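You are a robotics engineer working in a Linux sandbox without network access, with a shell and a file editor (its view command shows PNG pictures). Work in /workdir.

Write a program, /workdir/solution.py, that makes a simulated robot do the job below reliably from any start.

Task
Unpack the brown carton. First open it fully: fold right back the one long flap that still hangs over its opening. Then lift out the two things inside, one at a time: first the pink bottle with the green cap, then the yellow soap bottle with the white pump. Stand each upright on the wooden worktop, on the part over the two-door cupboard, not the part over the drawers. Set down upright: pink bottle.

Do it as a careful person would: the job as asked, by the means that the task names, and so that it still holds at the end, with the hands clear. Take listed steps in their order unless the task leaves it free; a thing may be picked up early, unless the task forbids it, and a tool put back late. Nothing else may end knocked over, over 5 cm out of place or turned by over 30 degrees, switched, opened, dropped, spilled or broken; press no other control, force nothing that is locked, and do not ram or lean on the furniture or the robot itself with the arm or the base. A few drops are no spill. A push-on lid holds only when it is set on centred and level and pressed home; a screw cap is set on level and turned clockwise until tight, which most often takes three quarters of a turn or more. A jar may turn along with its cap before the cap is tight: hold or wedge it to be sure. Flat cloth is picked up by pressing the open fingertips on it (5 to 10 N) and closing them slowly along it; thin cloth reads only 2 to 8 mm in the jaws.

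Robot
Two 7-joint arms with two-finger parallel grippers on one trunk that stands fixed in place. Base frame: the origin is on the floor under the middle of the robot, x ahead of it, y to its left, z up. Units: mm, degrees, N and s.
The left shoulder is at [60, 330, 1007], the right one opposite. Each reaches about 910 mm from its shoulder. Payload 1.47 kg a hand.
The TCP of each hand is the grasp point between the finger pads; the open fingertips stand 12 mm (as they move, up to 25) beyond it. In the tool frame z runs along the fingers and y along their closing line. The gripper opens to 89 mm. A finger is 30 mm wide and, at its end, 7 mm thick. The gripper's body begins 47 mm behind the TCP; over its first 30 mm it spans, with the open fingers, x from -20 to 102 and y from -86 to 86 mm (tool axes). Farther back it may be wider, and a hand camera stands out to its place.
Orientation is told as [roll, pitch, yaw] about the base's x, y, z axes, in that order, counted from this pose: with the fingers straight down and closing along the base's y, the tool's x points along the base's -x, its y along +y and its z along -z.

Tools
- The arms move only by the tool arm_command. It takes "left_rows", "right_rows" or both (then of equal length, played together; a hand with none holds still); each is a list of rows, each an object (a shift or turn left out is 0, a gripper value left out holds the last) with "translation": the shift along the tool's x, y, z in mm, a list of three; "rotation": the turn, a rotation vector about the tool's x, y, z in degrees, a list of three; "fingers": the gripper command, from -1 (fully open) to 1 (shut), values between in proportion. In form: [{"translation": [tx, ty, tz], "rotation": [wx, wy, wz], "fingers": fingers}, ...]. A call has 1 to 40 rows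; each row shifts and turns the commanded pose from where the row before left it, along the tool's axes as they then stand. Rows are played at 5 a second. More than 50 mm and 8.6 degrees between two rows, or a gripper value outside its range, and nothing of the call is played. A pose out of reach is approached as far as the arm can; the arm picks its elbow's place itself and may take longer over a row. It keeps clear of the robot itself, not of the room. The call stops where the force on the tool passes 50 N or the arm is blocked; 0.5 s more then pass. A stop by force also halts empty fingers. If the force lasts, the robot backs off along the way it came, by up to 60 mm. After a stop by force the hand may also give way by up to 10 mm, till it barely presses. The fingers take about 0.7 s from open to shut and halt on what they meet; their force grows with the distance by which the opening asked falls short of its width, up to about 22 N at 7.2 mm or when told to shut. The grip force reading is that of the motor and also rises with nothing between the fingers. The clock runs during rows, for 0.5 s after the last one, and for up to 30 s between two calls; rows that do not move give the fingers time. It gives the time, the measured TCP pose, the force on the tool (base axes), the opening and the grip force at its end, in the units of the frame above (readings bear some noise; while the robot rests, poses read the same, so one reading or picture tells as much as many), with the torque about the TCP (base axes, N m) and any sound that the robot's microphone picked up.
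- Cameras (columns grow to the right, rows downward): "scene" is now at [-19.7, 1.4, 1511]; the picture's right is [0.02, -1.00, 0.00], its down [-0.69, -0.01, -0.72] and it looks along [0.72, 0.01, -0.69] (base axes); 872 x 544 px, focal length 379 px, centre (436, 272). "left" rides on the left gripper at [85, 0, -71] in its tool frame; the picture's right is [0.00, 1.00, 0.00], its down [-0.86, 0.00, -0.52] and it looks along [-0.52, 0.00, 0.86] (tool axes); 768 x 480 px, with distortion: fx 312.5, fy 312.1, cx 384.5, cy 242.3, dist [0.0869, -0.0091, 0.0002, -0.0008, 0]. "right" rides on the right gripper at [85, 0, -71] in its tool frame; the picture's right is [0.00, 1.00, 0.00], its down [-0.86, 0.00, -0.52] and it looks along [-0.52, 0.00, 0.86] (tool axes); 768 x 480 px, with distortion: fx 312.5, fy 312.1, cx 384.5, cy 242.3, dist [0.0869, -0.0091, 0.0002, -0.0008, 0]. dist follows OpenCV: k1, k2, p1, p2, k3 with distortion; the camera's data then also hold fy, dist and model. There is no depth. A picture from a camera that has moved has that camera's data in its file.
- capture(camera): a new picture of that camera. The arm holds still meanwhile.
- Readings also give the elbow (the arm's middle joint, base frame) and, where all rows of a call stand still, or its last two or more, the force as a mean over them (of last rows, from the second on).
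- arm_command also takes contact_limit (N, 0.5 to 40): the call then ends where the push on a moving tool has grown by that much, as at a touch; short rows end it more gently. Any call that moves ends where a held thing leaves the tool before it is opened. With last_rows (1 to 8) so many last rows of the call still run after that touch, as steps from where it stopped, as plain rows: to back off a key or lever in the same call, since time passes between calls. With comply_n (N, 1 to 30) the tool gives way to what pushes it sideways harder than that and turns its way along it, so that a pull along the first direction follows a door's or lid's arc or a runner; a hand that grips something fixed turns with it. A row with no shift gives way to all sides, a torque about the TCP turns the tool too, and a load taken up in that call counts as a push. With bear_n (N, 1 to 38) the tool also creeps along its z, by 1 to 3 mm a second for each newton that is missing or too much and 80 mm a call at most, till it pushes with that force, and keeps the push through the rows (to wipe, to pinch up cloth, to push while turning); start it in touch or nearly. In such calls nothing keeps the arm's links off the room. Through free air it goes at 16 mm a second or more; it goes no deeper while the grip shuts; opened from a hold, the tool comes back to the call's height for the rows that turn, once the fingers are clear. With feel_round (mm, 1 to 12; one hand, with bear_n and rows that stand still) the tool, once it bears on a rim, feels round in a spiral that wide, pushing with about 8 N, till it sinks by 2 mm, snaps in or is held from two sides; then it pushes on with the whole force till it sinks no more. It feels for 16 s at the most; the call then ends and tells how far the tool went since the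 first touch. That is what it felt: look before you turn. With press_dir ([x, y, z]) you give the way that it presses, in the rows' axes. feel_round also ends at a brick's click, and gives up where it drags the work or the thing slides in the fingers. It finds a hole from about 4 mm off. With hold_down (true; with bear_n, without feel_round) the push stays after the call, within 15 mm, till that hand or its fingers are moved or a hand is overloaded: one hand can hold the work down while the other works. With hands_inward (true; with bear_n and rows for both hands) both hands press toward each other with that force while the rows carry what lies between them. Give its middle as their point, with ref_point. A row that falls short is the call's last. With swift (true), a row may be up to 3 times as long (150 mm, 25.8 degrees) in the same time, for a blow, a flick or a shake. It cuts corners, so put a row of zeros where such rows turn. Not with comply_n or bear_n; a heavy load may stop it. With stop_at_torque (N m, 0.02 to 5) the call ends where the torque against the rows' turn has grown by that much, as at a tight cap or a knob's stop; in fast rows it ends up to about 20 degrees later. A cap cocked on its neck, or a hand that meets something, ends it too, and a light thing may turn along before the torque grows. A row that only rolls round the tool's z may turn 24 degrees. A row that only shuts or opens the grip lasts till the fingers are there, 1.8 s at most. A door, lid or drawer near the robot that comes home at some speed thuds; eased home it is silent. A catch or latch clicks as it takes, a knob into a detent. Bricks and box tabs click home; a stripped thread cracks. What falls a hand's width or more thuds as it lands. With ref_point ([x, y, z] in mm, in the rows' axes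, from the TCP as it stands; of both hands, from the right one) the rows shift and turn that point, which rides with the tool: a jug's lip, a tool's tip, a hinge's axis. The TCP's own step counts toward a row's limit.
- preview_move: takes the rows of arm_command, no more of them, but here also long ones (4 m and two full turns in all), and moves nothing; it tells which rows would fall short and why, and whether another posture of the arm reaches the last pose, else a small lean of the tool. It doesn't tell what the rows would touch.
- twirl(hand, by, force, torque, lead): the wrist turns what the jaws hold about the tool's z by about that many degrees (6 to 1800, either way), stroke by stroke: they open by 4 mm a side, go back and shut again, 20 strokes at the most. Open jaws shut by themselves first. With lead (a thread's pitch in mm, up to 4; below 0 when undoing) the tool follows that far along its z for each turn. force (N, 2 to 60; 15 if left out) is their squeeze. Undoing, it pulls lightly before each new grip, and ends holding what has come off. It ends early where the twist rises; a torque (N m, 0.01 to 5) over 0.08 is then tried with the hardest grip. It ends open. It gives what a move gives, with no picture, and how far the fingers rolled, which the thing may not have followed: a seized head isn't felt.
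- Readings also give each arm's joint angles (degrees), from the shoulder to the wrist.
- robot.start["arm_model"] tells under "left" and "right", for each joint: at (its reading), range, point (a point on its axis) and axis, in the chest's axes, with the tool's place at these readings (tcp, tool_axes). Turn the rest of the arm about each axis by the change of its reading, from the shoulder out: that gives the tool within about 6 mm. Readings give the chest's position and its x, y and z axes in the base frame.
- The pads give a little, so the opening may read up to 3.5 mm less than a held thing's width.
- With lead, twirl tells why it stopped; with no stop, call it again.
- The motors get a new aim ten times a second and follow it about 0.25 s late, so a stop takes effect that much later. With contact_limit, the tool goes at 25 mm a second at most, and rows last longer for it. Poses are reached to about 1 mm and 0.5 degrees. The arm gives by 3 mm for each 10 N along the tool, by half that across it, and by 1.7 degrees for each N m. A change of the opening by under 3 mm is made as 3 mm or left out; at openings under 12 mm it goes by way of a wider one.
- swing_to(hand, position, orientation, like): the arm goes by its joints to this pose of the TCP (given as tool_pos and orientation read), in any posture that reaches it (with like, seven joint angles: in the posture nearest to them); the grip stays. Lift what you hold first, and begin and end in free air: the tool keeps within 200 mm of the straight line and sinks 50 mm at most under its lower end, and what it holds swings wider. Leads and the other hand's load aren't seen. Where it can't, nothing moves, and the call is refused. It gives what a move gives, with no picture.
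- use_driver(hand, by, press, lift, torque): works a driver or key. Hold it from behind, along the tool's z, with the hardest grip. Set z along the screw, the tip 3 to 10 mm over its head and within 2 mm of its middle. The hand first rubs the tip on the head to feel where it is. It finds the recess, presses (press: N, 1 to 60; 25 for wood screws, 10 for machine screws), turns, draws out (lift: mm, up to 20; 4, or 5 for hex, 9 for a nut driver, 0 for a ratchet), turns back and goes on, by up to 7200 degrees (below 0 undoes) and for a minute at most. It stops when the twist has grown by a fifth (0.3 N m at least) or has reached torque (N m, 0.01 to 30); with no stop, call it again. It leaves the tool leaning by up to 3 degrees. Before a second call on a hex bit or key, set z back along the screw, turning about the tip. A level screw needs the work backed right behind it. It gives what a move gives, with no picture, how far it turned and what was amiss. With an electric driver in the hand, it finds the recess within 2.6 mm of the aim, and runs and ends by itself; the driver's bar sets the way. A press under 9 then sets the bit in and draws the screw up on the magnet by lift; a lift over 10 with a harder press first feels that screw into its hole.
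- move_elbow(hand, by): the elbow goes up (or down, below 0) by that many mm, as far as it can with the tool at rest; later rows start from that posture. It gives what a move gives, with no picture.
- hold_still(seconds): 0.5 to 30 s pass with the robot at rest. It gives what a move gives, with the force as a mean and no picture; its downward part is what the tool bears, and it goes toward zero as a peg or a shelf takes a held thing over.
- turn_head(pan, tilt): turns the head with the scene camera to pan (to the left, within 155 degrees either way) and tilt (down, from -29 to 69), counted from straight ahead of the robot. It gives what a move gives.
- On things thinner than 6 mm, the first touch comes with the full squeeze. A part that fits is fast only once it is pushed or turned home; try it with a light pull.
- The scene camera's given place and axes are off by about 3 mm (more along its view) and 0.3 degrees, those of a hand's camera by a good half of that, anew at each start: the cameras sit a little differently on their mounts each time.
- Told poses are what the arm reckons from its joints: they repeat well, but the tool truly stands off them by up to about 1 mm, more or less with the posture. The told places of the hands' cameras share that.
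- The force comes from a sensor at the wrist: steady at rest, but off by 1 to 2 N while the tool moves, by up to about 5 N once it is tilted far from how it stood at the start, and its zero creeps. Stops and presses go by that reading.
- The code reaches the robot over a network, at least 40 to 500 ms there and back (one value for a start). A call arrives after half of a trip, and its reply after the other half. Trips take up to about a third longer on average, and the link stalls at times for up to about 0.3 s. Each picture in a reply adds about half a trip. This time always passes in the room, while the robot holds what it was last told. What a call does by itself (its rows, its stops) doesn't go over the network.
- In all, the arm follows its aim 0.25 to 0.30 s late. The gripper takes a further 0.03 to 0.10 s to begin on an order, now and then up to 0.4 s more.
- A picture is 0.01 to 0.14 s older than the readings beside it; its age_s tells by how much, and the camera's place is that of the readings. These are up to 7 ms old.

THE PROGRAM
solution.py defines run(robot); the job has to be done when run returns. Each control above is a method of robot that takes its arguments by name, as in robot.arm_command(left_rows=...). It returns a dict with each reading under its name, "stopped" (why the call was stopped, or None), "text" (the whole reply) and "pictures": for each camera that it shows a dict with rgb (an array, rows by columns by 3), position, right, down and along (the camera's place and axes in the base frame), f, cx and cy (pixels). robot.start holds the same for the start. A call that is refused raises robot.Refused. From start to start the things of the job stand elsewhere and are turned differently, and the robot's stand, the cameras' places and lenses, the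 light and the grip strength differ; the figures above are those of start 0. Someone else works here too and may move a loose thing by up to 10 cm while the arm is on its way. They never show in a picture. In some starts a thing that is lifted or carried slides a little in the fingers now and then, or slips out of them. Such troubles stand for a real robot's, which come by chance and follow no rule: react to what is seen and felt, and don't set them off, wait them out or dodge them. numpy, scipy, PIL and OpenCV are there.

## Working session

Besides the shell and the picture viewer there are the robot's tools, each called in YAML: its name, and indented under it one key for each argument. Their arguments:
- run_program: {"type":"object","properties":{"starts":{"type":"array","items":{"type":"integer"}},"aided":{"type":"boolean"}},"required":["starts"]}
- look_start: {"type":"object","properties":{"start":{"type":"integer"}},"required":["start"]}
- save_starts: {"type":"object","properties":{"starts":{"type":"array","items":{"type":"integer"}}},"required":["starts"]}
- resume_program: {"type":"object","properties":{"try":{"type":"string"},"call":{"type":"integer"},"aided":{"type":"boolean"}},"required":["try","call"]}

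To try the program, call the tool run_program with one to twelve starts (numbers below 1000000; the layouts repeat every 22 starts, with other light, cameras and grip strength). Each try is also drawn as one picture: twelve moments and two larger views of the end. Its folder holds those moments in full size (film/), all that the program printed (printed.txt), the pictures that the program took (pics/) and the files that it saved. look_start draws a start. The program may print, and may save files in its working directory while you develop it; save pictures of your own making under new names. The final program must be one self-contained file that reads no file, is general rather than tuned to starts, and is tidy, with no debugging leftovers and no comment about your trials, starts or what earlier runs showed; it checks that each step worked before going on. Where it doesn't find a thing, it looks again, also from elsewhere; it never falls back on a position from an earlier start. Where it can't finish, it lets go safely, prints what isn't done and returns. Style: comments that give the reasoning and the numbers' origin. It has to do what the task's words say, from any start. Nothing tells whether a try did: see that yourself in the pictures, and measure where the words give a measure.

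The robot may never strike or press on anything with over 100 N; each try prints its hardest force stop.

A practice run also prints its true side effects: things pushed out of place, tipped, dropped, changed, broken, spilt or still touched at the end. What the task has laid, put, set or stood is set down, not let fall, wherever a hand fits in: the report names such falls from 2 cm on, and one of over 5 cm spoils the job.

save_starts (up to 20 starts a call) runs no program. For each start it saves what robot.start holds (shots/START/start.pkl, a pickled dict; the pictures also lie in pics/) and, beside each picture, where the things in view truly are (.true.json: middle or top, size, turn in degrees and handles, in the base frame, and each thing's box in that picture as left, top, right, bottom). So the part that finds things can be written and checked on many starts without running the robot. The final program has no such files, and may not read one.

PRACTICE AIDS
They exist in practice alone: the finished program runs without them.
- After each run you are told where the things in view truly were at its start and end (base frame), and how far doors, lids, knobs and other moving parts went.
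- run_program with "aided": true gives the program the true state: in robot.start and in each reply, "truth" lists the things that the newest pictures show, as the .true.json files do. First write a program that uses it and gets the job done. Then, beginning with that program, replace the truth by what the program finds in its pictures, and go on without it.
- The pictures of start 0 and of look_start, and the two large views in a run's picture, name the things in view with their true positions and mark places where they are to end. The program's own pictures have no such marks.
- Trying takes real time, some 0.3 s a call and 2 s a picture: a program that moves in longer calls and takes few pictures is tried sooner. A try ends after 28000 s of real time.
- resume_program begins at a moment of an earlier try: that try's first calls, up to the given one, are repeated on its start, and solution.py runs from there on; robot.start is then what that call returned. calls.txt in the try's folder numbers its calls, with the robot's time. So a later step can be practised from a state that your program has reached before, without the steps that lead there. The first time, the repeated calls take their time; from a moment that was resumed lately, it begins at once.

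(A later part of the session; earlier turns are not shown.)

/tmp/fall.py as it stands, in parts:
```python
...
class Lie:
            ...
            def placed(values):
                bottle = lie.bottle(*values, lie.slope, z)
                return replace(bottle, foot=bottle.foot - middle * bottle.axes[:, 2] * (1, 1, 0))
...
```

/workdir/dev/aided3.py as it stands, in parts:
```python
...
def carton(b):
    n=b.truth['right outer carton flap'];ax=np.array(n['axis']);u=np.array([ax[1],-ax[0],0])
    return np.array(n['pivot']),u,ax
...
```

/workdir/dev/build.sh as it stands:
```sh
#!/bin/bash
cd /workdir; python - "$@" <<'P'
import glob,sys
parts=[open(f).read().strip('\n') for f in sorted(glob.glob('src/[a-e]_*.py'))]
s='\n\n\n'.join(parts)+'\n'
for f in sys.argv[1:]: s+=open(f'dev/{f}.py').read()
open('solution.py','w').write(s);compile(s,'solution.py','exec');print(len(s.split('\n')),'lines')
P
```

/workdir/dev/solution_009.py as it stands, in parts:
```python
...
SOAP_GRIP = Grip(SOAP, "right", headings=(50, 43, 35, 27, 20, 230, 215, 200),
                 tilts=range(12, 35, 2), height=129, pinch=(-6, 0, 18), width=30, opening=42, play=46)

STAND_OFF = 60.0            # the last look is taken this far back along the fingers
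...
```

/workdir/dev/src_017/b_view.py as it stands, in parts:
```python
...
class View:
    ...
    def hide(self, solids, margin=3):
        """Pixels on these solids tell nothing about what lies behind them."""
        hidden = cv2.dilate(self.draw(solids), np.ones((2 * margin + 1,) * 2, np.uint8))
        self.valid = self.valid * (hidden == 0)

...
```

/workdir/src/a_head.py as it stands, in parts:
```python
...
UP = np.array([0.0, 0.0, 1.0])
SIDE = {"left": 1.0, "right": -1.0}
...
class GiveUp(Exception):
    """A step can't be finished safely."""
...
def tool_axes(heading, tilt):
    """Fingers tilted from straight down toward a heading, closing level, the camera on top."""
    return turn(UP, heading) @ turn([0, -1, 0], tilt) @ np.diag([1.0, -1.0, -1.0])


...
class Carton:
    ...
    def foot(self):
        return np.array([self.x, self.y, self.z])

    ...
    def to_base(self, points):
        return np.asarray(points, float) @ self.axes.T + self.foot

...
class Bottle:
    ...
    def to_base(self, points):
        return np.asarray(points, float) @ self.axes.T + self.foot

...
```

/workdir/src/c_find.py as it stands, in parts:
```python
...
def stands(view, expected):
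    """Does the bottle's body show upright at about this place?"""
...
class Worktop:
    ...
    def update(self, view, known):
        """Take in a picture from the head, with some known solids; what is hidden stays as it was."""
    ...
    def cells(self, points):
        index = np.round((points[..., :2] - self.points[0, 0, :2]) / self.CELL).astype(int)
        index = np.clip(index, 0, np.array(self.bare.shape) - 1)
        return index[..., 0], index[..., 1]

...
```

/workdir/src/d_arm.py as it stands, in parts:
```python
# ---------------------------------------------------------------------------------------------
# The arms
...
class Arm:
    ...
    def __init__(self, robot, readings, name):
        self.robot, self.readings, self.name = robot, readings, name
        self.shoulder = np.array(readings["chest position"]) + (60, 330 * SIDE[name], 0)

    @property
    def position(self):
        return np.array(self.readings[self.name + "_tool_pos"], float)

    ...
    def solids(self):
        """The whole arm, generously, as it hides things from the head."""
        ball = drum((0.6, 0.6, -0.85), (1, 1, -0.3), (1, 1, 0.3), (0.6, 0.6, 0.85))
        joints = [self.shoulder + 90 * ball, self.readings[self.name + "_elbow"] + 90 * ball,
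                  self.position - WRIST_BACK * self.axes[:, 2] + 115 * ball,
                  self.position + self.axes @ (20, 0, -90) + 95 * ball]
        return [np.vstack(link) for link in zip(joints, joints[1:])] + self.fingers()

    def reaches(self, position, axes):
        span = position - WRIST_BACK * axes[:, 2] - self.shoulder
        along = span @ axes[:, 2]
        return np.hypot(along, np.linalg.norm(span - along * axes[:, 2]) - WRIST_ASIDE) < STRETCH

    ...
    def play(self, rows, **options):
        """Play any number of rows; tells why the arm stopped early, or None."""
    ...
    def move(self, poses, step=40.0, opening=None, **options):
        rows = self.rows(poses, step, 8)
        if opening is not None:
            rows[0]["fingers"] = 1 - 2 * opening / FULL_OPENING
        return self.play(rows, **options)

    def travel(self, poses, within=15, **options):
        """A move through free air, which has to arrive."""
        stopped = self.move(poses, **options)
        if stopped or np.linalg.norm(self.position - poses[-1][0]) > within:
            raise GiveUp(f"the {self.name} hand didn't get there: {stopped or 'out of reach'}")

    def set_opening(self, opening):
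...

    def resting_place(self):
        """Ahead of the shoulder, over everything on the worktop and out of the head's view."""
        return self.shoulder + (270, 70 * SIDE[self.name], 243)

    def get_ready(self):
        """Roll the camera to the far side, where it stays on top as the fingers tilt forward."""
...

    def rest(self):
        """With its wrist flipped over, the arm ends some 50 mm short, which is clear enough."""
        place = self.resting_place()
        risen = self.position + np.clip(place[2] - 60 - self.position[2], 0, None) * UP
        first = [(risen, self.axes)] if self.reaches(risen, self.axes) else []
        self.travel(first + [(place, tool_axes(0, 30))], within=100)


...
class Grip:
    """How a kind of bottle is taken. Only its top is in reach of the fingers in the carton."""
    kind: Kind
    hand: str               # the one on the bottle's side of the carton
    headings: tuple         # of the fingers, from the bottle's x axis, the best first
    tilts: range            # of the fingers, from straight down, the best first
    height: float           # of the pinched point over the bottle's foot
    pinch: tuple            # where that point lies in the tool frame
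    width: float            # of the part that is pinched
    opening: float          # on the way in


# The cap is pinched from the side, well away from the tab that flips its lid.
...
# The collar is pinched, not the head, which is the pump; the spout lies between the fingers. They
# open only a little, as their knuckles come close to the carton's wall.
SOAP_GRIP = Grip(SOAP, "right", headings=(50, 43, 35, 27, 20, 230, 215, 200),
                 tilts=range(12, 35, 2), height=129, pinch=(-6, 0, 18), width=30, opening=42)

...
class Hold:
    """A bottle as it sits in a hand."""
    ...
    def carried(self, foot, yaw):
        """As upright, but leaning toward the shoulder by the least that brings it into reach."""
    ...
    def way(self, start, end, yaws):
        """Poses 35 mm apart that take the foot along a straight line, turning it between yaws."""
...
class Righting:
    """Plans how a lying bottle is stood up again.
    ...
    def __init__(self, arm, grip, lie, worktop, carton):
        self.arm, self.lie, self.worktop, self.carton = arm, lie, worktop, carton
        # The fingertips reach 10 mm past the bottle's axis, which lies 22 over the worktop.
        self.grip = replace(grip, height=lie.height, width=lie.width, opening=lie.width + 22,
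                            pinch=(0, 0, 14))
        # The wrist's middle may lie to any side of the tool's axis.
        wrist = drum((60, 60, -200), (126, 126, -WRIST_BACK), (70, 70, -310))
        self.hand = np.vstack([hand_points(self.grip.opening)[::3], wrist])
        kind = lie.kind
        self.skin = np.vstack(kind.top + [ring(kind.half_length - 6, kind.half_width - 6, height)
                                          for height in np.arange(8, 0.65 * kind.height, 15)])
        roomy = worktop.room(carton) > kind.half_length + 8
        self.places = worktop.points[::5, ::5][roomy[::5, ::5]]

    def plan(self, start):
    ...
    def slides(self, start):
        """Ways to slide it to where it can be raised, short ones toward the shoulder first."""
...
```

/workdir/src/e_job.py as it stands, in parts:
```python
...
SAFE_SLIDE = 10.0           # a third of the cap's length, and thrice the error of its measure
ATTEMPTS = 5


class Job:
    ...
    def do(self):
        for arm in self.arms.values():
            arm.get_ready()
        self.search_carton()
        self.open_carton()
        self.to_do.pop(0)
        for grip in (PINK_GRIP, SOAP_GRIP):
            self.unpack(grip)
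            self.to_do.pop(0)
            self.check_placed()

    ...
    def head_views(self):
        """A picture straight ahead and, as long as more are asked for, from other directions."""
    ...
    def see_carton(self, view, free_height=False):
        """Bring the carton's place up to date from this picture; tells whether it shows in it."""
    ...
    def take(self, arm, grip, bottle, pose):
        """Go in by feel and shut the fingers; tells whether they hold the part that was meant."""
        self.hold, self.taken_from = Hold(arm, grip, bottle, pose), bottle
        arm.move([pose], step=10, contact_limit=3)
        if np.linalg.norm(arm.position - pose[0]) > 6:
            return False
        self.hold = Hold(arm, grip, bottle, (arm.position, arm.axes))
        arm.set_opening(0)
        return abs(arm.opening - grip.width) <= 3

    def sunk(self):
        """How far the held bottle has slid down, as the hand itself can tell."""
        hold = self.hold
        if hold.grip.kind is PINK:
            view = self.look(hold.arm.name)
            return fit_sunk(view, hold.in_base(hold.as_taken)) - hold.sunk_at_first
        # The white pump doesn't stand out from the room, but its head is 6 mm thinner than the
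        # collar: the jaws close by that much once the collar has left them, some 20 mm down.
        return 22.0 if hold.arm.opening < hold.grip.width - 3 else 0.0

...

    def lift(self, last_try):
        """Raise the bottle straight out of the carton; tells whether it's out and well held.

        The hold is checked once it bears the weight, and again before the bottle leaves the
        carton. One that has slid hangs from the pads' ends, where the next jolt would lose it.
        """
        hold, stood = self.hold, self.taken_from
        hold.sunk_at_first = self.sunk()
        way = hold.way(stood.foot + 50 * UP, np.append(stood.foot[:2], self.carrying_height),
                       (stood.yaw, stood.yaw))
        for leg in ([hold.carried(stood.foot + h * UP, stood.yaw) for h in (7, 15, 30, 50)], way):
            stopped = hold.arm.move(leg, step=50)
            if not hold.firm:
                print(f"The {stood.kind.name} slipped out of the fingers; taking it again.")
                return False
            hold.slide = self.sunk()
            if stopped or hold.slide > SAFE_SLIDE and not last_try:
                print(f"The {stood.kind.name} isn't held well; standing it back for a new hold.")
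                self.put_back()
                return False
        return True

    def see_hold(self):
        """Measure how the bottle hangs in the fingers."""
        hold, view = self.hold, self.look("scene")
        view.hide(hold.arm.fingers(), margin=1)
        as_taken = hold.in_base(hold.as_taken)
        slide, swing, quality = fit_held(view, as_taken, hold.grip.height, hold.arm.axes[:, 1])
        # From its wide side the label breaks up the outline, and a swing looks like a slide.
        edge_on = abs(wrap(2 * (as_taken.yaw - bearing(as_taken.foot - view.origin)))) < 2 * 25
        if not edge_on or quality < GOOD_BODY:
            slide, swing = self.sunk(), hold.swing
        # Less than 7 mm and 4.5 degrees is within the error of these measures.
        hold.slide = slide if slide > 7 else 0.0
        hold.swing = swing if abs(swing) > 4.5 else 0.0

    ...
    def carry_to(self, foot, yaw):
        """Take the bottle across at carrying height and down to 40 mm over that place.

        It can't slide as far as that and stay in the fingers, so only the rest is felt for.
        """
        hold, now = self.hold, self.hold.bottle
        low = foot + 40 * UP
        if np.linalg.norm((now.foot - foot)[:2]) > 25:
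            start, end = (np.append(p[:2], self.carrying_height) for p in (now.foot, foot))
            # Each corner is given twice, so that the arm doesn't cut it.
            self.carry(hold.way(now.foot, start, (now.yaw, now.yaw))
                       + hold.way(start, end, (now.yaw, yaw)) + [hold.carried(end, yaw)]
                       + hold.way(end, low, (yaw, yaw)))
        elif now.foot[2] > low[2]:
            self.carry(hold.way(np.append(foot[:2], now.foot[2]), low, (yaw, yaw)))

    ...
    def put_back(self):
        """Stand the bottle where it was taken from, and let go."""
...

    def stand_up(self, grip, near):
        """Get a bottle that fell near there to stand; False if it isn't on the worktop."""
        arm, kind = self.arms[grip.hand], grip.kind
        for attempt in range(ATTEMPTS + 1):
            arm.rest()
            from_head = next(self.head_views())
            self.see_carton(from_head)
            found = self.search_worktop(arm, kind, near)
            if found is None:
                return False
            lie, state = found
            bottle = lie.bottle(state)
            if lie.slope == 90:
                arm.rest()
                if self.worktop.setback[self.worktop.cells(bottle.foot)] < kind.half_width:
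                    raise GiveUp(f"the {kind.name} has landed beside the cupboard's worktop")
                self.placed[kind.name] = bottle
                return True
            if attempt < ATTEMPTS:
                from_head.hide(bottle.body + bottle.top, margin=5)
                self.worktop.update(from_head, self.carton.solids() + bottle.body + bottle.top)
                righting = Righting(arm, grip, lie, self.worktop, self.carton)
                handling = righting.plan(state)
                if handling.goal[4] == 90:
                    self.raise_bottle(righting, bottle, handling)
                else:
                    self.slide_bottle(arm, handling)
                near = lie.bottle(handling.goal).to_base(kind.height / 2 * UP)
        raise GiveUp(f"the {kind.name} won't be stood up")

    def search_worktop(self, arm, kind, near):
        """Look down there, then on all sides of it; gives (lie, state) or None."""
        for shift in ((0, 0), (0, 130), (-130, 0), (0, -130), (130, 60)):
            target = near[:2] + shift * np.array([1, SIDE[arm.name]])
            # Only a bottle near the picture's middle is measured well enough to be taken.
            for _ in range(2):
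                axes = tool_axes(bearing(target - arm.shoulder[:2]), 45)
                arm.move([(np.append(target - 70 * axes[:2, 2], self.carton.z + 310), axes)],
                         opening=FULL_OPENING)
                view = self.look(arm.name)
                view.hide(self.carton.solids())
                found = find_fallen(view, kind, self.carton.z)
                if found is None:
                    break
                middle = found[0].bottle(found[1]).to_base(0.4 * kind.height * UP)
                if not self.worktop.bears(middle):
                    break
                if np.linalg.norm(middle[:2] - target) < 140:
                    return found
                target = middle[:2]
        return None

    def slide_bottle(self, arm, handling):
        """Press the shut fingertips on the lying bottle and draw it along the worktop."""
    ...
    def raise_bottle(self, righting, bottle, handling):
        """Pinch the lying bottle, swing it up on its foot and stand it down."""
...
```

View /tmp/f1.png

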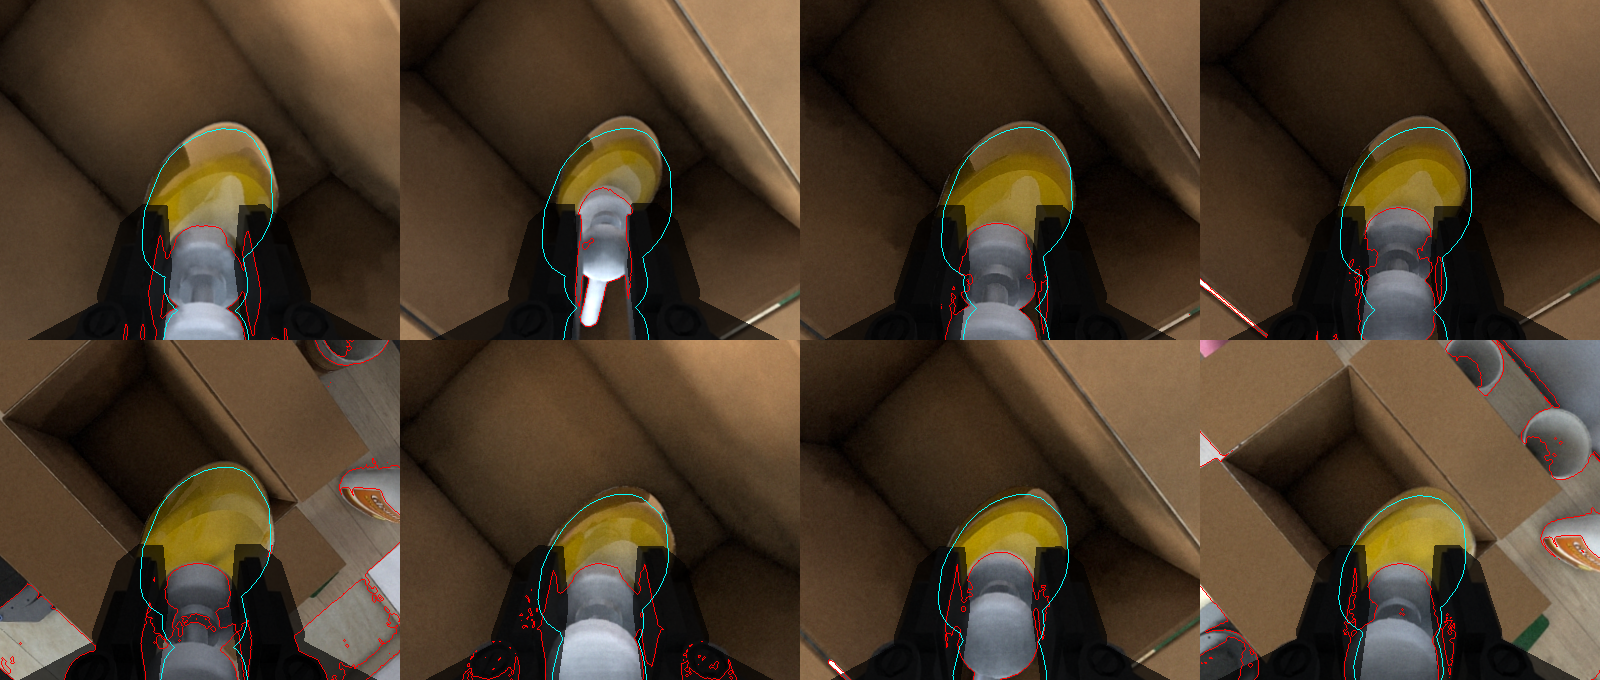

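```bash
cd /workdir; cp -r src dev/src_026; python - <<'E'
def sub(s,a,b):
    assert s.count(a)==1,(s.count(a),a);return s.replace(a,b)
s=open('/workdir/src/d_arm.py').read()
old=s[s.index("    def resting_place(self):"):s.index("# ----------",s.index("    def rest(self):"))]
new='''    def unwind(self):
        """Roll the hand back toward the middle of the wrist's range, if it's far from there.

        The camera is then on the far side, where it stays on top as the fingers tilt forward.
        """
        joints = self.readings[self.name + "_joint angles"]
        roll = SIDE[self.name] * (joints[4] + joints[6])
        if abs(roll) > 100:
            self.play([{"rotation": [0, 0, roll / 16]}] * 16)

    def rest(self):
        """Go ahead of the shoulder, over everything on the worktop and out of the head's view."""
        risen = self.position + np.clip(self.resting_place[2] - 60 - self.position[2], 0, None) * UP
        if risen[2] > self.position[2] and self.reaches(risen, self.axes):
            self.move([(risen, self.axes)])
        self.unwind()
        # With its wrist bent the other way, the arm ends some 50 mm short, which is clear enough.
        self.travel([(self.resting_place, tool_axes(0, 30))], within=100)


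'''
s=s.replace(old,new)
s=sub(s,'''(60, 330 * SIDE[name], 0)
''','''(60, 330 * SIDE[name], 0)
        self.resting_place = self.shoulder + (270, 70 * SIDE[name], 243)
''')
s=sub(s,'''    opening: float          # on the way in
''','''    opening: float          # on the way in
    deeper: float = 0.0     # how far the pads then feel their way down to the bottle's shoulder
''')
s=sub(s,"pinch=(-6, 0, 18), width=30, opening=42)","pinch=(-6, 0, 18), width=30, opening=42,\n                 deeper=12)")
s=sub(s,'''# open only a little, as their knuckles come close to the carton's wall.
''','''# open only a little, as their knuckles come close to the carton's wall. The collar is just 17 mm
# high, so all of it has to lie between the pads in case the bottle slides.
''')
s=sub(s,"pinch=(0, 0, 14))","pinch=(0, 0, 14), deeper=0)")
open('/workdir/src/d_arm.py','w').write(s)

s=open('/workdir/src/e_job.py').read()
s=sub(s,'''            arm.get_ready()
''','''            arm.travel([(arm.resting_place, arm.axes)])
            arm.rest()
''')
s=sub(s,'''ATTEMPTS = 5
''','''# A held bottle can slide by 51 mm at the most. From this height it's felt down, and if it falls
# from there, its top lands well under the closing fingertips.
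LOW = 65.0
ATTEMPTS = 5
''')
old=s[s.index("        self.hold = Hold(arm, grip, bottle, (arm.position, arm.axes))"):s.index("    def sunk(self):")]
new='''        if self.shut() and grip.deeper:
            # That has centred the bottle, so the pads can go on with 2 mm to spare. They end just
            # over the shoulder, whose taper would squeeze the bottle out.
            arm.set_opening(grip.width + 4)
            arm.move([(arm.position - grip.deeper * UP, arm.axes)], step=1.2, contact_limit=2)
            arm.move([(arm.position + 2 * UP, arm.axes)])
            self.shut()
        return abs(arm.opening - grip.width) <= 3

    def shut(self):
        arm, grip = self.hold.arm, self.hold.grip
        self.hold = Hold(arm, grip, self.taken_from, (arm.position, arm.axes))
        arm.set_opening(0)
        return abs(arm.opening - grip.width) <= 3

'''
new='''        if not self.shut():
            return False
        if not grip.deeper:
            return True
        # That has centred the bottle, so the pads can go on with 2 mm to spare on each side. They
        # end just over the shoulder, whose taper would squeeze the bottle out.
        arm.set_opening(grip.width + 4)
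        arm.move([(arm.position - grip.deeper * UP, arm.axes)], step=1.2, contact_limit=2)
        arm.move([(arm.position + 2 * UP, arm.axes)])
        return self.shut()

    def shut(self):
        """Shut the fingers where they are; the pads' give and the grain are within 3 mm."""
        arm, grip = self.hold.arm, self.hold.grip
        self.hold = Hold(arm, grip, self.taken_from, (arm.position, arm.axes))
        arm.set_opening(0)
        return abs(arm.opening - grip.width) <= 3

'''.replace("the pads' give and the grain are within 3 mm","tells whether the opening is the right one")
s=s.replace(old,new)
s=sub(s,'''some 20 mm down.
        return 22.0 if''','''20 mm down or more.
        return 27.0 if''')
old=s[s.index("    def lift(self, last_try):"):s.index("    def see_hold(self):")]
new='''    def lift(self, last_try):
        """Raise the bottle straight out of the carton; tells whether it's out and still held.

        The hold is checked once it bears the weight. A bottle that has slid hangs from the pads'
        ends, so it's stood back for a new hold, unless it's by then as near to the worktop.
        """
        hold, stood = self.hold, self.taken_from
        hold.sunk_at_first = self.sunk()
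        first = [hold.carried(stood.foot + h * UP, stood.yaw) for h in (7, 15, 35, LOW)]
        second = hold.way(stood.foot + LOW * UP, np.append(stood.foot[:2], self.carrying_height),
                          (stood.yaw, stood.yaw))
        for leg in (first, second):
            stopped = hold.arm.move(leg, step=50)
            if not hold.firm:
                print(f"The {stood.kind.name} slipped out of the fingers; taking it again.")
                return False
            hold.slide = self.sunk()
            if stopped or leg is first and hold.slide > SAFE_SLIDE and not last_try:
                print(f"The {stood.kind.name} isn't held well; standing it back for a new hold.")
                self.put_back()
                return False
        return True

'''
s=s.replace(old,new)
s=sub(s,'''        """Take the bottle across at carrying height and down to 40 mm over that place.

        It can't slide as far as that and stay in the fingers, so only the rest is felt for.
        """
        hold, now = self.hold, self.hold.bottle
        low = foot + 40 * UP
''','''        """Take the bottle across at carrying height and down till it's low over that place."""
        hold, now = self.hold, self.hold.bottle
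        low = foot + LOW * UP
''')
old=s[s.index("    def stand_up(self, grip, near):"):s.index("    def search_worktop(")]
new='''    def stand_up(self, grip, near):
        """Get a bottle that fell near there to stand; False if it isn't on the worktop."""
        arm, kind = self.arms[grip.hand], grip.kind
        arm.rest()
        from_head = next(self.head_views())
        for _ in range(ATTEMPTS):
            self.see_carton(from_head)
            found = self.search_worktop(arm, kind, near)
            if found is None:
                return False
            lie, state = found
            if lie.slope < 90:
                state = self.handle(arm, grip, lie, state, from_head)
            arm.rest()
            bottle, from_head = lie.bottle(state), next(self.head_views())
            if lie.slope == 90 or state[4] == 90 and stands(from_head, bottle):
                if self.worktop.setback[self.worktop.cells(bottle.foot)] < kind.half_width:
                    raise GiveUp(f"the {kind.name} has landed beside the cupboard's worktop")
                self.placed[kind.name] = bottle
                return True
            near = bottle.to_base(kind.height / 2 * UP)
        raise GiveUp(f"the {kind.name} won't be stood up")

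    def handle(self, arm, grip, lie, state, from_head):
        """Raise a lying bottle, or slide it to where that can be done; gives the state aimed at."""
        bottle = lie.bottle(state)
        from_head.hide(bottle.body + bottle.top, margin=5)
        self.worktop.update(from_head, self.carton.solids() + bottle.body + bottle.top)
        righting = Righting(arm, grip, lie, self.worktop, self.carton)
        handling = righting.plan(state)
        if handling.goal[4] == 90:
            self.raise_bottle(righting, bottle, handling)
        else:
            self.slide_bottle(arm, handling)
        return handling.goal

'''
s=s.replace(old,new)
open('/workdir/src/e_job.py','w').write(s)
E
dev/build.sh toppletest logwrap
```

```text
1676 lines
```

run_program:
  starts: [144,145,149]
  aided: true

```text
start 144: the program ran to its end; ended at 221 s after 102 calls; force stops 0; side effects: hand soap tipped; hand soap on the floor; something was spilt; picture: runs/027_start144/film.png
truly, at the start (base frame, mm): right outer carton flap middle [776.0, -81.0, 1076.0], turned to 35.0 degrees (shut 0.0, open 170.0); conditioner bottle middle [730.0, -31.0, 972.0], turned 0.0 degrees; supply cupboard worktop top [798.0, 50.0, 870.0], turned -90.0 degrees; hand soap bottle middle [730.0, -131.0, 945.0], turned 0.0 degrees; left outer carton flap middle [616.0, -81.0, 1060.0], turned to 170.0 degrees (shut 0.0, open 170.0); rear inner carton flap middle [730.0, 70.0, 1056.0], turned to 170.0 degrees (shut 0.0, open 170.0); conditioner bottle flip lid middle [730.0, -31.0, 1075.0], turned to -0.0 degrees (shut 0.0, open 150.0); front inner carton flap middle [730.0, -232.0, 1056.0], turned to 170.0 degrees (shut 0.0, open 170.0); soap pump middle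 [724.0, -135.0, 1033.0], slid to -0.0 (shut 0.0, open 13.0)
truly, at the end (base frame, mm): right outer carton flap middle [844.0, -81.0, 1060.0], turned to 170.0 degrees (shut 0.0, open 170.0); conditioner bottle middle [750.0, 207.0, 967.0], turned -81.0 degrees; supply cupboard worktop top [798.0, 50.0, 870.0], turned -90.0 degrees; hand soap bottle middle [514.0, -170.0, 27.0], turned -152.0 degrees
truly, parts that move: right outer carton flap turns from 0 (shut) to 170 (open) degrees: 35 at the start, 35 to 170 on the way, 170 at the end; left outer carton flap turns from 0 (shut) to 170 (open) degrees: 170 at the start, 170 to 170 on the way, 170 at the end; rear inner carton flap turns from 0 (shut) to 170 (open) degrees: 170 at the start, 170 to 170 on the way, 170 at the end; conditioner bottle flip lid turns from 0 (shut) to 150 (open) degrees: -0 at the start, -0 to 0.1 on the way, -0 at the end; front inner carton flap turns from 0 (shut) to 170 (open) degrees: 170 at the start, 170 to 170 on the way, 170 at the end; soap pump slides from 0 (shut) to 13 (open) mm: -0 at the start, -0 to -0 on the way, -0 at the end; spray bottle trigger turns from 0 (shut) to 20 (open) degrees: -0 at the start, -0 to -0 on the way, -0 at the end; ink pad lid turns from 0 (shut) to 180 (open) degrees: 180 at the start, 180 to 180 on the way, 180 at the end
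TESTDROP pink bottle [758. 191. 870.] 141
Looking for it, as the pink bottle slipped out of the fingers.
TESTDROP soap bottle [ 623. -283.  870.] -156
Looking for it, as the soap bottle slipped out of the fingers.
Stopped, as the soap bottle isn't seen standing in the carton. Not done: stand the soap bottle on the worktop.

start 145: the program ran to its end; ended at 223 s after 112 calls; force stops 0; side effects: none; picture: runs/027_start145/film.png
truly, at the start (base frame, mm): right outer carton flap middle [776.0, 20.0, 1076.0], turned to 35.0 degrees (shut 0.0, open 170.0); conditioner bottle middle [730.0, 70.0, 972.0], turned 0.0 degrees; hand soap bottle middle [730.0, -30.0, 945.0], turned 0.0 degrees; left outer carton flap middle [616.0, 20.0, 1060.0], turned to 170.0 degrees (shut 0.0, open 170.0); front inner carton flap middle [730.0, -131.0, 1056.0], turned to 170.0 degrees (shut 0.0, open 170.0); soap pump middle [724.0, -34.0, 1033.0], slid to -0.0 (shut 0.0, open 13.0)
truly, at the end (base frame, mm): right outer carton flap middle [844.0, 27.0, 1060.0], turned to 170.0 degrees (shut 0.0, open 170.0); conditioner bottle middle [719.0, 305.0, 967.0], turned -60.0 degrees; hand soap bottle middle [630.0, -202.0, 940.0], turned 152.0 degrees; soap pump middle [637.0, -201.0, 1028.0], slid to -0.0 (shut 0.0, open 13.0); conditioner bottle flip lid middle [719.0, 305.0, 1070.0], turned to -0.0 degrees (shut 0.0, open 150.0)
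truly, parts that move: right outer carton flap turns from 0 (shut) to 170 (open) degrees: 35 at the start, 35 to 170 on the way, 170 at the end; left outer carton flap turns from 0 (shut) to 170 (open) degrees: 170 at the start, 170 to 170 on the way, 170 at the end; front inner carton flap turns from 0 (shut) to 170 (open) degrees: 170 at the start, 170 to 170 on the way, 170 at the end; soap pump slides from 0 (shut) to 13 (open) mm: -0 at the start, -0 to -0 on the way, -0 at the end; conditioner bottle flip lid turns from 0 (shut) to 150 (open) degrees: -0 at the start, -0 to 0.2 on the way, -0 at the end; rear inner carton flap turns from 0 (shut) to 170 (open) degrees: 170 at the start, 170 to 170 on the way, 170 at the end; spray bottle trigger turns from 0 (shut) to 20 (open) degrees: -0 at the start, -0 to -0 on the way, -0 at the end; ink pad lid turns from 0 (shut) to 180 (open) degrees: 180 at the start, 180 to 180 on the way, 180 at the end
TESTDROP pink bottle [744. 295. 872.] 141
Looking for it, as the pink bottle slipped out of the fingers.
TESTDROP soap bottle [ 711. -211.  872.] -167
Looking for it, as the soap bottle slipped out of the fingers.
Done: the carton is open and both bottles stand on the worktop over the cupboard.

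start 149: the program ran to its end; ended at 261 s after 142 calls; force stops 0; side effects: hand soap tipped; hand soap on the floor; hand soap was dropped, not set down; something was spilt; picture: runs/027_start149/film.png
truly, at the start (base frame, mm): right outer carton flap middle [743.0, -100.0, 1076.0], turned to 35.0 degrees (shut 0.0, open 170.0); conditioner bottle middle [697.0, -50.0, 972.0], turned 0.0 degrees; hand soap bottle middle [697.0, -150.0, 945.0], turned 0.0 degrees; left outer carton flap middle [583.0, -100.0, 1060.0], turned to 170.0 degrees (shut 0.0, open 170.0); rear inner carton flap middle [697.0, 51.0, 1056.0], turned to 170.0 degrees (shut 0.0, open 170.0); conditioner bottle flip lid middle [697.0, -50.0, 1075.0], turned to -0.0 degrees (shut 0.0, open 150.0)
truly, at the end (base frame, mm): right outer carton flap middle [814.0, -100.0, 1060.0], turned to 170.0 degrees (shut 0.0, open 170.0); conditioner bottle middle [747.0, 175.0, 967.0], turned -130.0 degrees; hand soap bottle middle [356.0, -371.0, 28.0], turned -9.0 degrees; front inner carton flap middle [695.0, -247.0, 1056.0], turned to 170.0 degrees (shut 0.0, open 170.0); left outer carton flap middle [587.0, -92.0, 1060.0], turned to 170.0 degrees (shut 0.0, open 170.0)
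truly, parts that move: right outer carton flap turns from 0 (shut) to 170 (open) degrees: 35 at the start, 35 to 170 on the way, 170 at the end; left outer carton flap turns from 0 (shut) to 170 (open) degrees: 170 at the start, 170 to 170 on the way, 170 at the end; rear inner carton flap turns from 0 (shut) to 170 (open) degrees: 170 at the start, 170 to 170 on the way, 170 at the end; conditioner bottle flip lid turns from 0 (shut) to 150 (open) degrees: -0 at the start, -0 to 0.2 on the way, -0 at the end; front inner carton flap turns from 0 (shut) to 170 (open) degrees: 170 at the start, 170 to 170 on the way, 170 at the end; soap pump slides from 0 (shut) to 13 (open) mm: -0 at the start, -0 to -0 on the way, -0 at the end; spray bottle trigger turns from 0 (shut) to 20 (open) degrees: -0 at the start, -0 to -0 on the way, -0 at the end; ink pad lid turns from 0 (shut) to 180 (open) degrees: 180 at the start, 180 to 180 on the way, 180 at the end
The pink bottle slipped out of the fingers; taking it again.
TESTDROP pink bottle [738. 180. 870.] 138
Looking for it, as the pink bottle slipped out of the fingers.
TESTDROP soap bottle [ 631. -329.  870.] -165
Looking for it, as the soap bottle slipped out of the fingers.
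Stopped, as the soap bottle isn't seen standing in the carton. Not done: stand the soap bottle on the worktop.
```

```bash
cd /workdir && cat dev/build.sh && ls runs | tail -20 && wc -l src/* && cat runs/027_start149/log.txt | tail -90 | cut -c1-220
```

```text
#!/bin/bash
cd /workdir; python - "$@" <<'P'
import glob,sys
parts=[open(f).read().strip('\n') for f in sorted(glob.glob('src/[a-e]_*.py'))]
s='\n\n\n'.join(parts)+'\n'
for f in sys.argv[1:]: s+=open(f'dev/{f}.py').read()
open('solution.py','w').write(s);compile(s,'solution.py','exec');print(len(s.split('\n')),'lines')
P
021_start105
022_start142
022_start143
022_start144
023_start145
023_start146
023_start147
023_start148
024_start144
024_start145
024_start148
025_start144
025_start145
025_start149
026_start145
026_start147
026_start149
027_start144
027_start145
027_start149
  274 src/a_head.py
  162 src/b_view.py
  288 src/c_find.py
  366 src/d_arm.py
  494 src/e_job.py
 1584 total
search_worktop<stand_up l 11 t 137.8 [683.6, 168.8, 1179.9] [0.1, 45.0, 165.7] F [-0.1, 0.0, -0.3] op 88.8 q [ -1   2  16 100  -1  33   1] 
search_worktop<stand_up capture {'camera': 'left'}
     find_fallen roll 90 [754.8  82.2 870.4 133.8   0. ] 3.16s
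can_follow<plan preview_move ok
     plan 0.7s
     handling [620.4 216.2 905.7] z [0.21, 0.23, -0.95] goal [750.  174.  870.4 -46.2  90. ]
raise_bottle<handle l 21 t 147.7 [612.1, 206.9, 944.1] [18.2, 1.0, -46.1] F [-0.2, -0.1, 0.2] op 62.1 q [  6  14  13 106 -25  55 166] 
take<raise_bottle l 5 t 149.9 [620.1, 216.4, 904.9] [18.2, 1.1, -46.1] F [-0.2, 0.0, -0.1] op 62.1 q [  6  18  12 108 -27  50 167] 
set_opening<shut l 2 t 151.3 [620.1, 216.5, 905.4] [17.9, 0.8, -46.0] F [0.2, -0.3, 0.1] op 40.8 q [  6  18  12 108 -26  49 167] 
raise_bottle<handle l 33 t 166.7 [746.1, 184.4, 1079.8] [128.5, 89.4, -113.0] F [-0.2, 1.0, -3.2] op 40.8 q [ -21   82   86   26 -176  -57   97] 
feel_down<raise_bottle l 22 t 169.9 [744.4, 184.3, 1065.5] [130.8, 89.4, -111.2] F [-0.3, 0.5, -0.9] op 40.8 q [ -23   78   63   32 -148  -57   86] stopped in row 13 (left hand): the force on the tool changed by as much 
set_opening<release l 2 t 171.3 [744.4, 184.3, 1065.5] [131.1, 89.4, -110.9] F [-0.1, 0.5, -0.4] op 62.1 q [ -23   78   63   32 -148  -57   86] 
back_off<release l 4 t 172.9 [711.2, 246.2, 1064.4] [125.0, 89.5, -117.0] F [-0.3, 0.6, -0.6] op 62.1 q [ -40   74   66   54 -146  -55   79] 
raise_bottle<handle l 2 t 173.9 [711.7, 246.4, 1120.2] [110.9, 89.4, -131.1] F [0.1, 0.8, -1.1] op 62.1 q [ -36   68   62   47 -143  -58   86] 
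rest<stand_up l 2 t 175.8 [709.0, 247.3, 1191.0] [143.7, 89.3, -97.6] F [-0.2, 0.3, -0.4] op 62.1 q [ -19   59   13   32 -100  -74   90] 
rest<stand_up l 11 t 179.0 [333.1, 402.7, 1249.9] [-0.4, 30.4, 179.4] F [0.1, -0.1, -0.2] op 62.1 q [ -49  -22   11   90 -158  -86  146] 
head_views<stand_up capture {'camera': 'scene'}
     stands True 0.01s
head_views<check_placed capture {'camera': 'scene'}
     stands True 0.01s
head_views<survey capture {'camera': 'scene'}
     carton_quality [694.7 -99.9 870.4  -0.1 170. ] 0.97 0.00s
     front_edge [510.0, 0.01] 0.05s
     cupboard_span [-449.  445.] 0.00s
look_inside<reach_for r 11 t 182.7 [670.4, -178.9, 1200.1] [-0.1, 49.9, -130.4] F [-0.2, -0.1, -0.3] op 41.7 q [ 27   5 -24  92  46  54 -64] 
look_inside<reach_for capture {'camera': 'right'}
     carton_quality [ 695.6 -100.3  870.4   -0.4  170. ] 0.98 0.00s
     fit_top [ 695.9 -150.5  875.4] yaw 0.1 0.94 0.08s
     plan_grasp [ 697.2 -148.9 1023.3] heading 50 tilt 12 gap 10.5 0.34s
reach_for<unpack r 5 t 185.9 [688.8, -159.9, 1083.0] [-0.1, 12.1, -129.9] F [-0.4, -0.3, 0.0] op 41.7 q [ 27  32 -24  59  21  82 -44] 
reach_for<unpack capture {'camera': 'right'}
     fit_top [ 694.5 -151.4  875.4] yaw -0.6 0.91 0.02s
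     fit_top [ 695.4 -150.7  875.4] yaw 0.1 0.90 0.04s
     plan_place [ 605.5 -349.   870.4] yaw -30 room 62 0.53s
take<unpack r 7 t 190.6 [696.8, -148.0, 1022.9] [-0.1, 12.1, -129.9] F [0.0, -0.5, 0.1] op 41.7 q [ 29  32 -23  68  21  73 -45] 
set_opening<shut r 2 t 191.8 [696.9, -149.2, 1022.7] [0.0, 11.9, -129.9] F [0.9, -1.4, 0.5] op 30.9 q [ 29  33 -23  68  21  73 -45] 
set_opening<take r 2 t 192.9 [696.6, -148.2, 1022.5] [0.0, 11.9, -129.8] F [0.1, -0.7, -0.4] op 33.9 q [ 29  32 -23  68  21  73 -45] 
take<unpack r 11 t 195.4 [696.7, -148.6, 1015.1] [0.0, 11.9, -129.9] F [-1.0, -0.3, 0.1] op 34.5 q [ 29  32 -23  69  21  72 -45] stopped in row 10 (right hand): the force on the tool changed by as much as was asked; the 
take<unpack r 1 t 196.3 [696.9, -148.7, 1017.3] [0.0, 11.9, -129.9] F [-0.7, -0.3, -0.2] op 34.5 q [ 29  32 -23  69  21  72 -45] 
set_opening<shut r 2 t 197.5 [697.0, -148.9, 1017.3] [0.0, 11.9, -129.9] F [0.1, -0.9, 0.1] op 30.9 q [ 29  32 -23  69  21  72 -45] 
lift<unpack r 4 t 198.9 [696.1, -147.6, 1082.6] [0.0, 11.9, -129.8] F [-0.1, 0.2, -3.6] op 30.9 q [ 26  35 -22  54  20  84 -43] 
lift<unpack r 5 t 200.7 [665.5, -157.8, 1241.8] [7.9, 22.7, -127.6] F [-0.2, -0.2, -3.2] op 30.9 q [ 25  24 -21  48  19  87 -41] 
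deliver<unpack capture {'camera': 'scene'}
carry<carry_to r 19 t 205.4 [633.7, -330.6, 1078.0] [0.2, 12.1, 154.9] F [-0.5, -0.7, -2.9] op 30.3 q [ 36  12 -39  90   3  70  23] 
see_hold<set_down capture {'camera': 'scene'}
     fit_held [12.56, 3.93, 0.69] 0.02s
feel_down<set_down r 37 t 209.6 [632.9, -330.3, 1034.0] [-0.2, 11.8, 154.8] F [-0.2, -0.6, -3.9] op 30.3 q [ 36  12 -38  97   3  63  23] stopped in row 16 (right hand): the force on the tool changed by as much as was ask
see_hold<set_down capture {'camera': 'scene'}
     fit_held [12.25, 2.89, 0.67] 0.02s
feel_down<set_down r 22 t 210.8 [633.2, -329.5, 1033.6] [-0.2, 12.0, 154.5] F [-0.4, -0.6, -3.4] op 30.3 q [ 36  12 -38  97   3  62  24] stopped in row 2 (right hand): the force on the tool changed by as much as was aske
see_hold<set_down capture {'camera': 'scene'}
     fit_held [12.82, 3.21, 0.66] 0.03s
feel_down<set_down r 22 t 212.1 [632.7, -329.8, 1033.5] [0.4, 11.8, 154.6] F [-0.4, -0.8, -2.6] op 30.3 q [ 36  12 -38  97   3  63  24] stopped in row 2 (right hand): the force on the tool changed by as much as was asked
see_hold<set_down capture {'camera': 'scene'}
     fit_held [12.52, 3.07, 0.67] 0.02s
feel_down<set_down r 22 t 213.7 [632.8, -330.1, 1032.7] [-0.2, 11.8, 154.8] F [0.1, 0.0, -1.9] op 30.3 q [ 36  12 -38  97   3  62  23] stopped in row 3 (right hand): the force on the tool changed by as much as was asked;
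_topple<deliver r 5 t 215.4 [529.4, -356.9, 1018.0] [-29.8, 38.7, 142.0] F [-0.1, -0.3, -3.8] op 30.3 q [ 24 -27 -33 154 -29   4  43] 
set_opening<_topple r 2 t 217.1 [530.1, -357.0, 1018.3] [-30.3, 38.7, 141.7] F [-0.3, -0.2, -0.3] op 87.6 q [ 24 -27 -34 154 -29   4  42] 
set_opening<release r 2 t 218.3 [530.1, -357.0, 1018.3] [-30.3, 38.6, 141.7] F [-0.5, 0.0, -0.3] op 55.5 q [ 24 -27 -34 154 -29   4  42] 
back_off<release r 4 t 219.7 [478.0, -361.1, 1065.0] [-30.3, 38.7, 141.7] F [-0.2, -0.6, -0.1] op 55.5 q [ 20 -45 -28 157 -29  19  42] 
rest<stand_up r 4 t 221.9 [478.1, -361.5, 1190.0] [-30.2, 38.6, 141.7] F [-0.4, 0.2, -0.5] op 55.5 q [ 26 -48 -24 137 -24  41  41] 
rest<stand_up r 5 t 223.5 [329.8, -399.8, 1249.4] [-0.3, 30.3, 179.8] F [-0.1, 0.1, 0.0] op 55.5 q [ 29 -59 -17 119 -23  88  11] 
head_views<stand_up capture {'camera': 'scene'}
     carton_quality [698.3 -96.8 870.4  -2.4 170. ] 0.96 0.00s
search_worktop<stand_up r 7 t 225.8 [556.3, -348.1, 1180.8] [0.2, 44.6, 178.0] F [-0.2, -0.2, 0.8] op 88.8 q [ 36 -31 -31 126 -31  39  22] 
search_worktop<stand_up capture {'camera': 'right'}
     find_fallen roll -90 [1124.4 -369.6  870.4  156.7   -5. ] 3.84s
search_worktop<stand_up r 3 t 232.0 [558.3, -465.1, 1180.7] [0.3, 45.1, 165.1] F [-0.4, -0.1, 0.0] op 88.8 q [ 30 -29 -36 123 -34  38  24] 
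search_worktop<stand_up capture {'camera': 'right'}
     find_fallen None 3.61s
search_worktop<stand_up r 5 t 238.2 [425.6, -346.9, 1180.2] [0.0, 45.1, 177.1] F [0.0, -0.2, -0.5] op 88.8 q [ 28 -57 -18 142 -33  52  25] 
search_worktop<stand_up capture {'camera': 'right'}
     find_fallen roll 0 [ 443.2 -352.9  870.4   -4.    90. ] 1.65s
search_worktop<stand_up r 5 t 242.5 [556.1, -229.4, 1181.0] [-0.2, 45.2, -168.7] F [-0.1, -0.3, -0.3] op 88.8 q [ 44 -28 -27 125 -25  36  18] 
search_worktop<stand_up capture {'camera': 'right'}
     find_fallen None 1.93s
search_worktop<stand_up r 6 t 247.2 [687.2, -401.8, 1179.7] [-0.3, 44.9, 173.4] F [-0.2, -0.4, -0.7] op 88.8 q [ 43   0 -50 103   0  32   0] 
search_worktop<stand_up capture {'camera': 'right'}
     find_fallen None 2.11s
look_inside<reach_for r 7 t 251.7 [670.9, -174.7, 1200.3] [0.4, 49.9, -132.3] F [0.4, -0.5, 0.2] op 42.0 q [ 55   6 -53  93  48  52 -63] 
look_inside<reach_for capture {'camera': 'right'}
     carton_quality [698.8 -96.7 870.4  -2.3 170. ] 0.98 0.00s
look_inside<reach_for r 4 t 253.3 [632.8, -173.8, 1199.9] [0.1, 50.1, -157.1] F [0.0, -0.4, -0.5] op 42.0 q [ 52 -11 -35 112   0  27  -8] 
look_inside<reach_for capture {'camera': 'right'}
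     carton_quality [698.9 -95.8 870.4  -2.2 170. ] 0.98 0.00s
look_inside<reach_for r 7 t 255.9 [693.0, -160.0, 1200.0] [-0.5, 49.9, -107.4] F [0.4, -0.8, -0.5] op 42.0 q [ 28  30 -47  62  71  91 -82] 
look_inside<reach_for capture {'camera': 'right'}
     carton_quality [699.5 -97.4 870.4  -2.2 170. ] 0.98 0.00s
rest<let_go l 1 t 257.0 [330.1, 400.3, 1250.2] [0.1, 29.9, 180.0] F [-0.4, -0.6, -0.1] op 62.1 q [ -49  -22   11   90 -158  -87  146] 
rest<let_go r 11 t 260.8 [329.8, -399.9, 1249.9] [-0.2, 29.9, 179.7] F [0.0, -0.6, -0.3] op 42.0 q [ 11 -54 -12 120 -11  84   0] 
```

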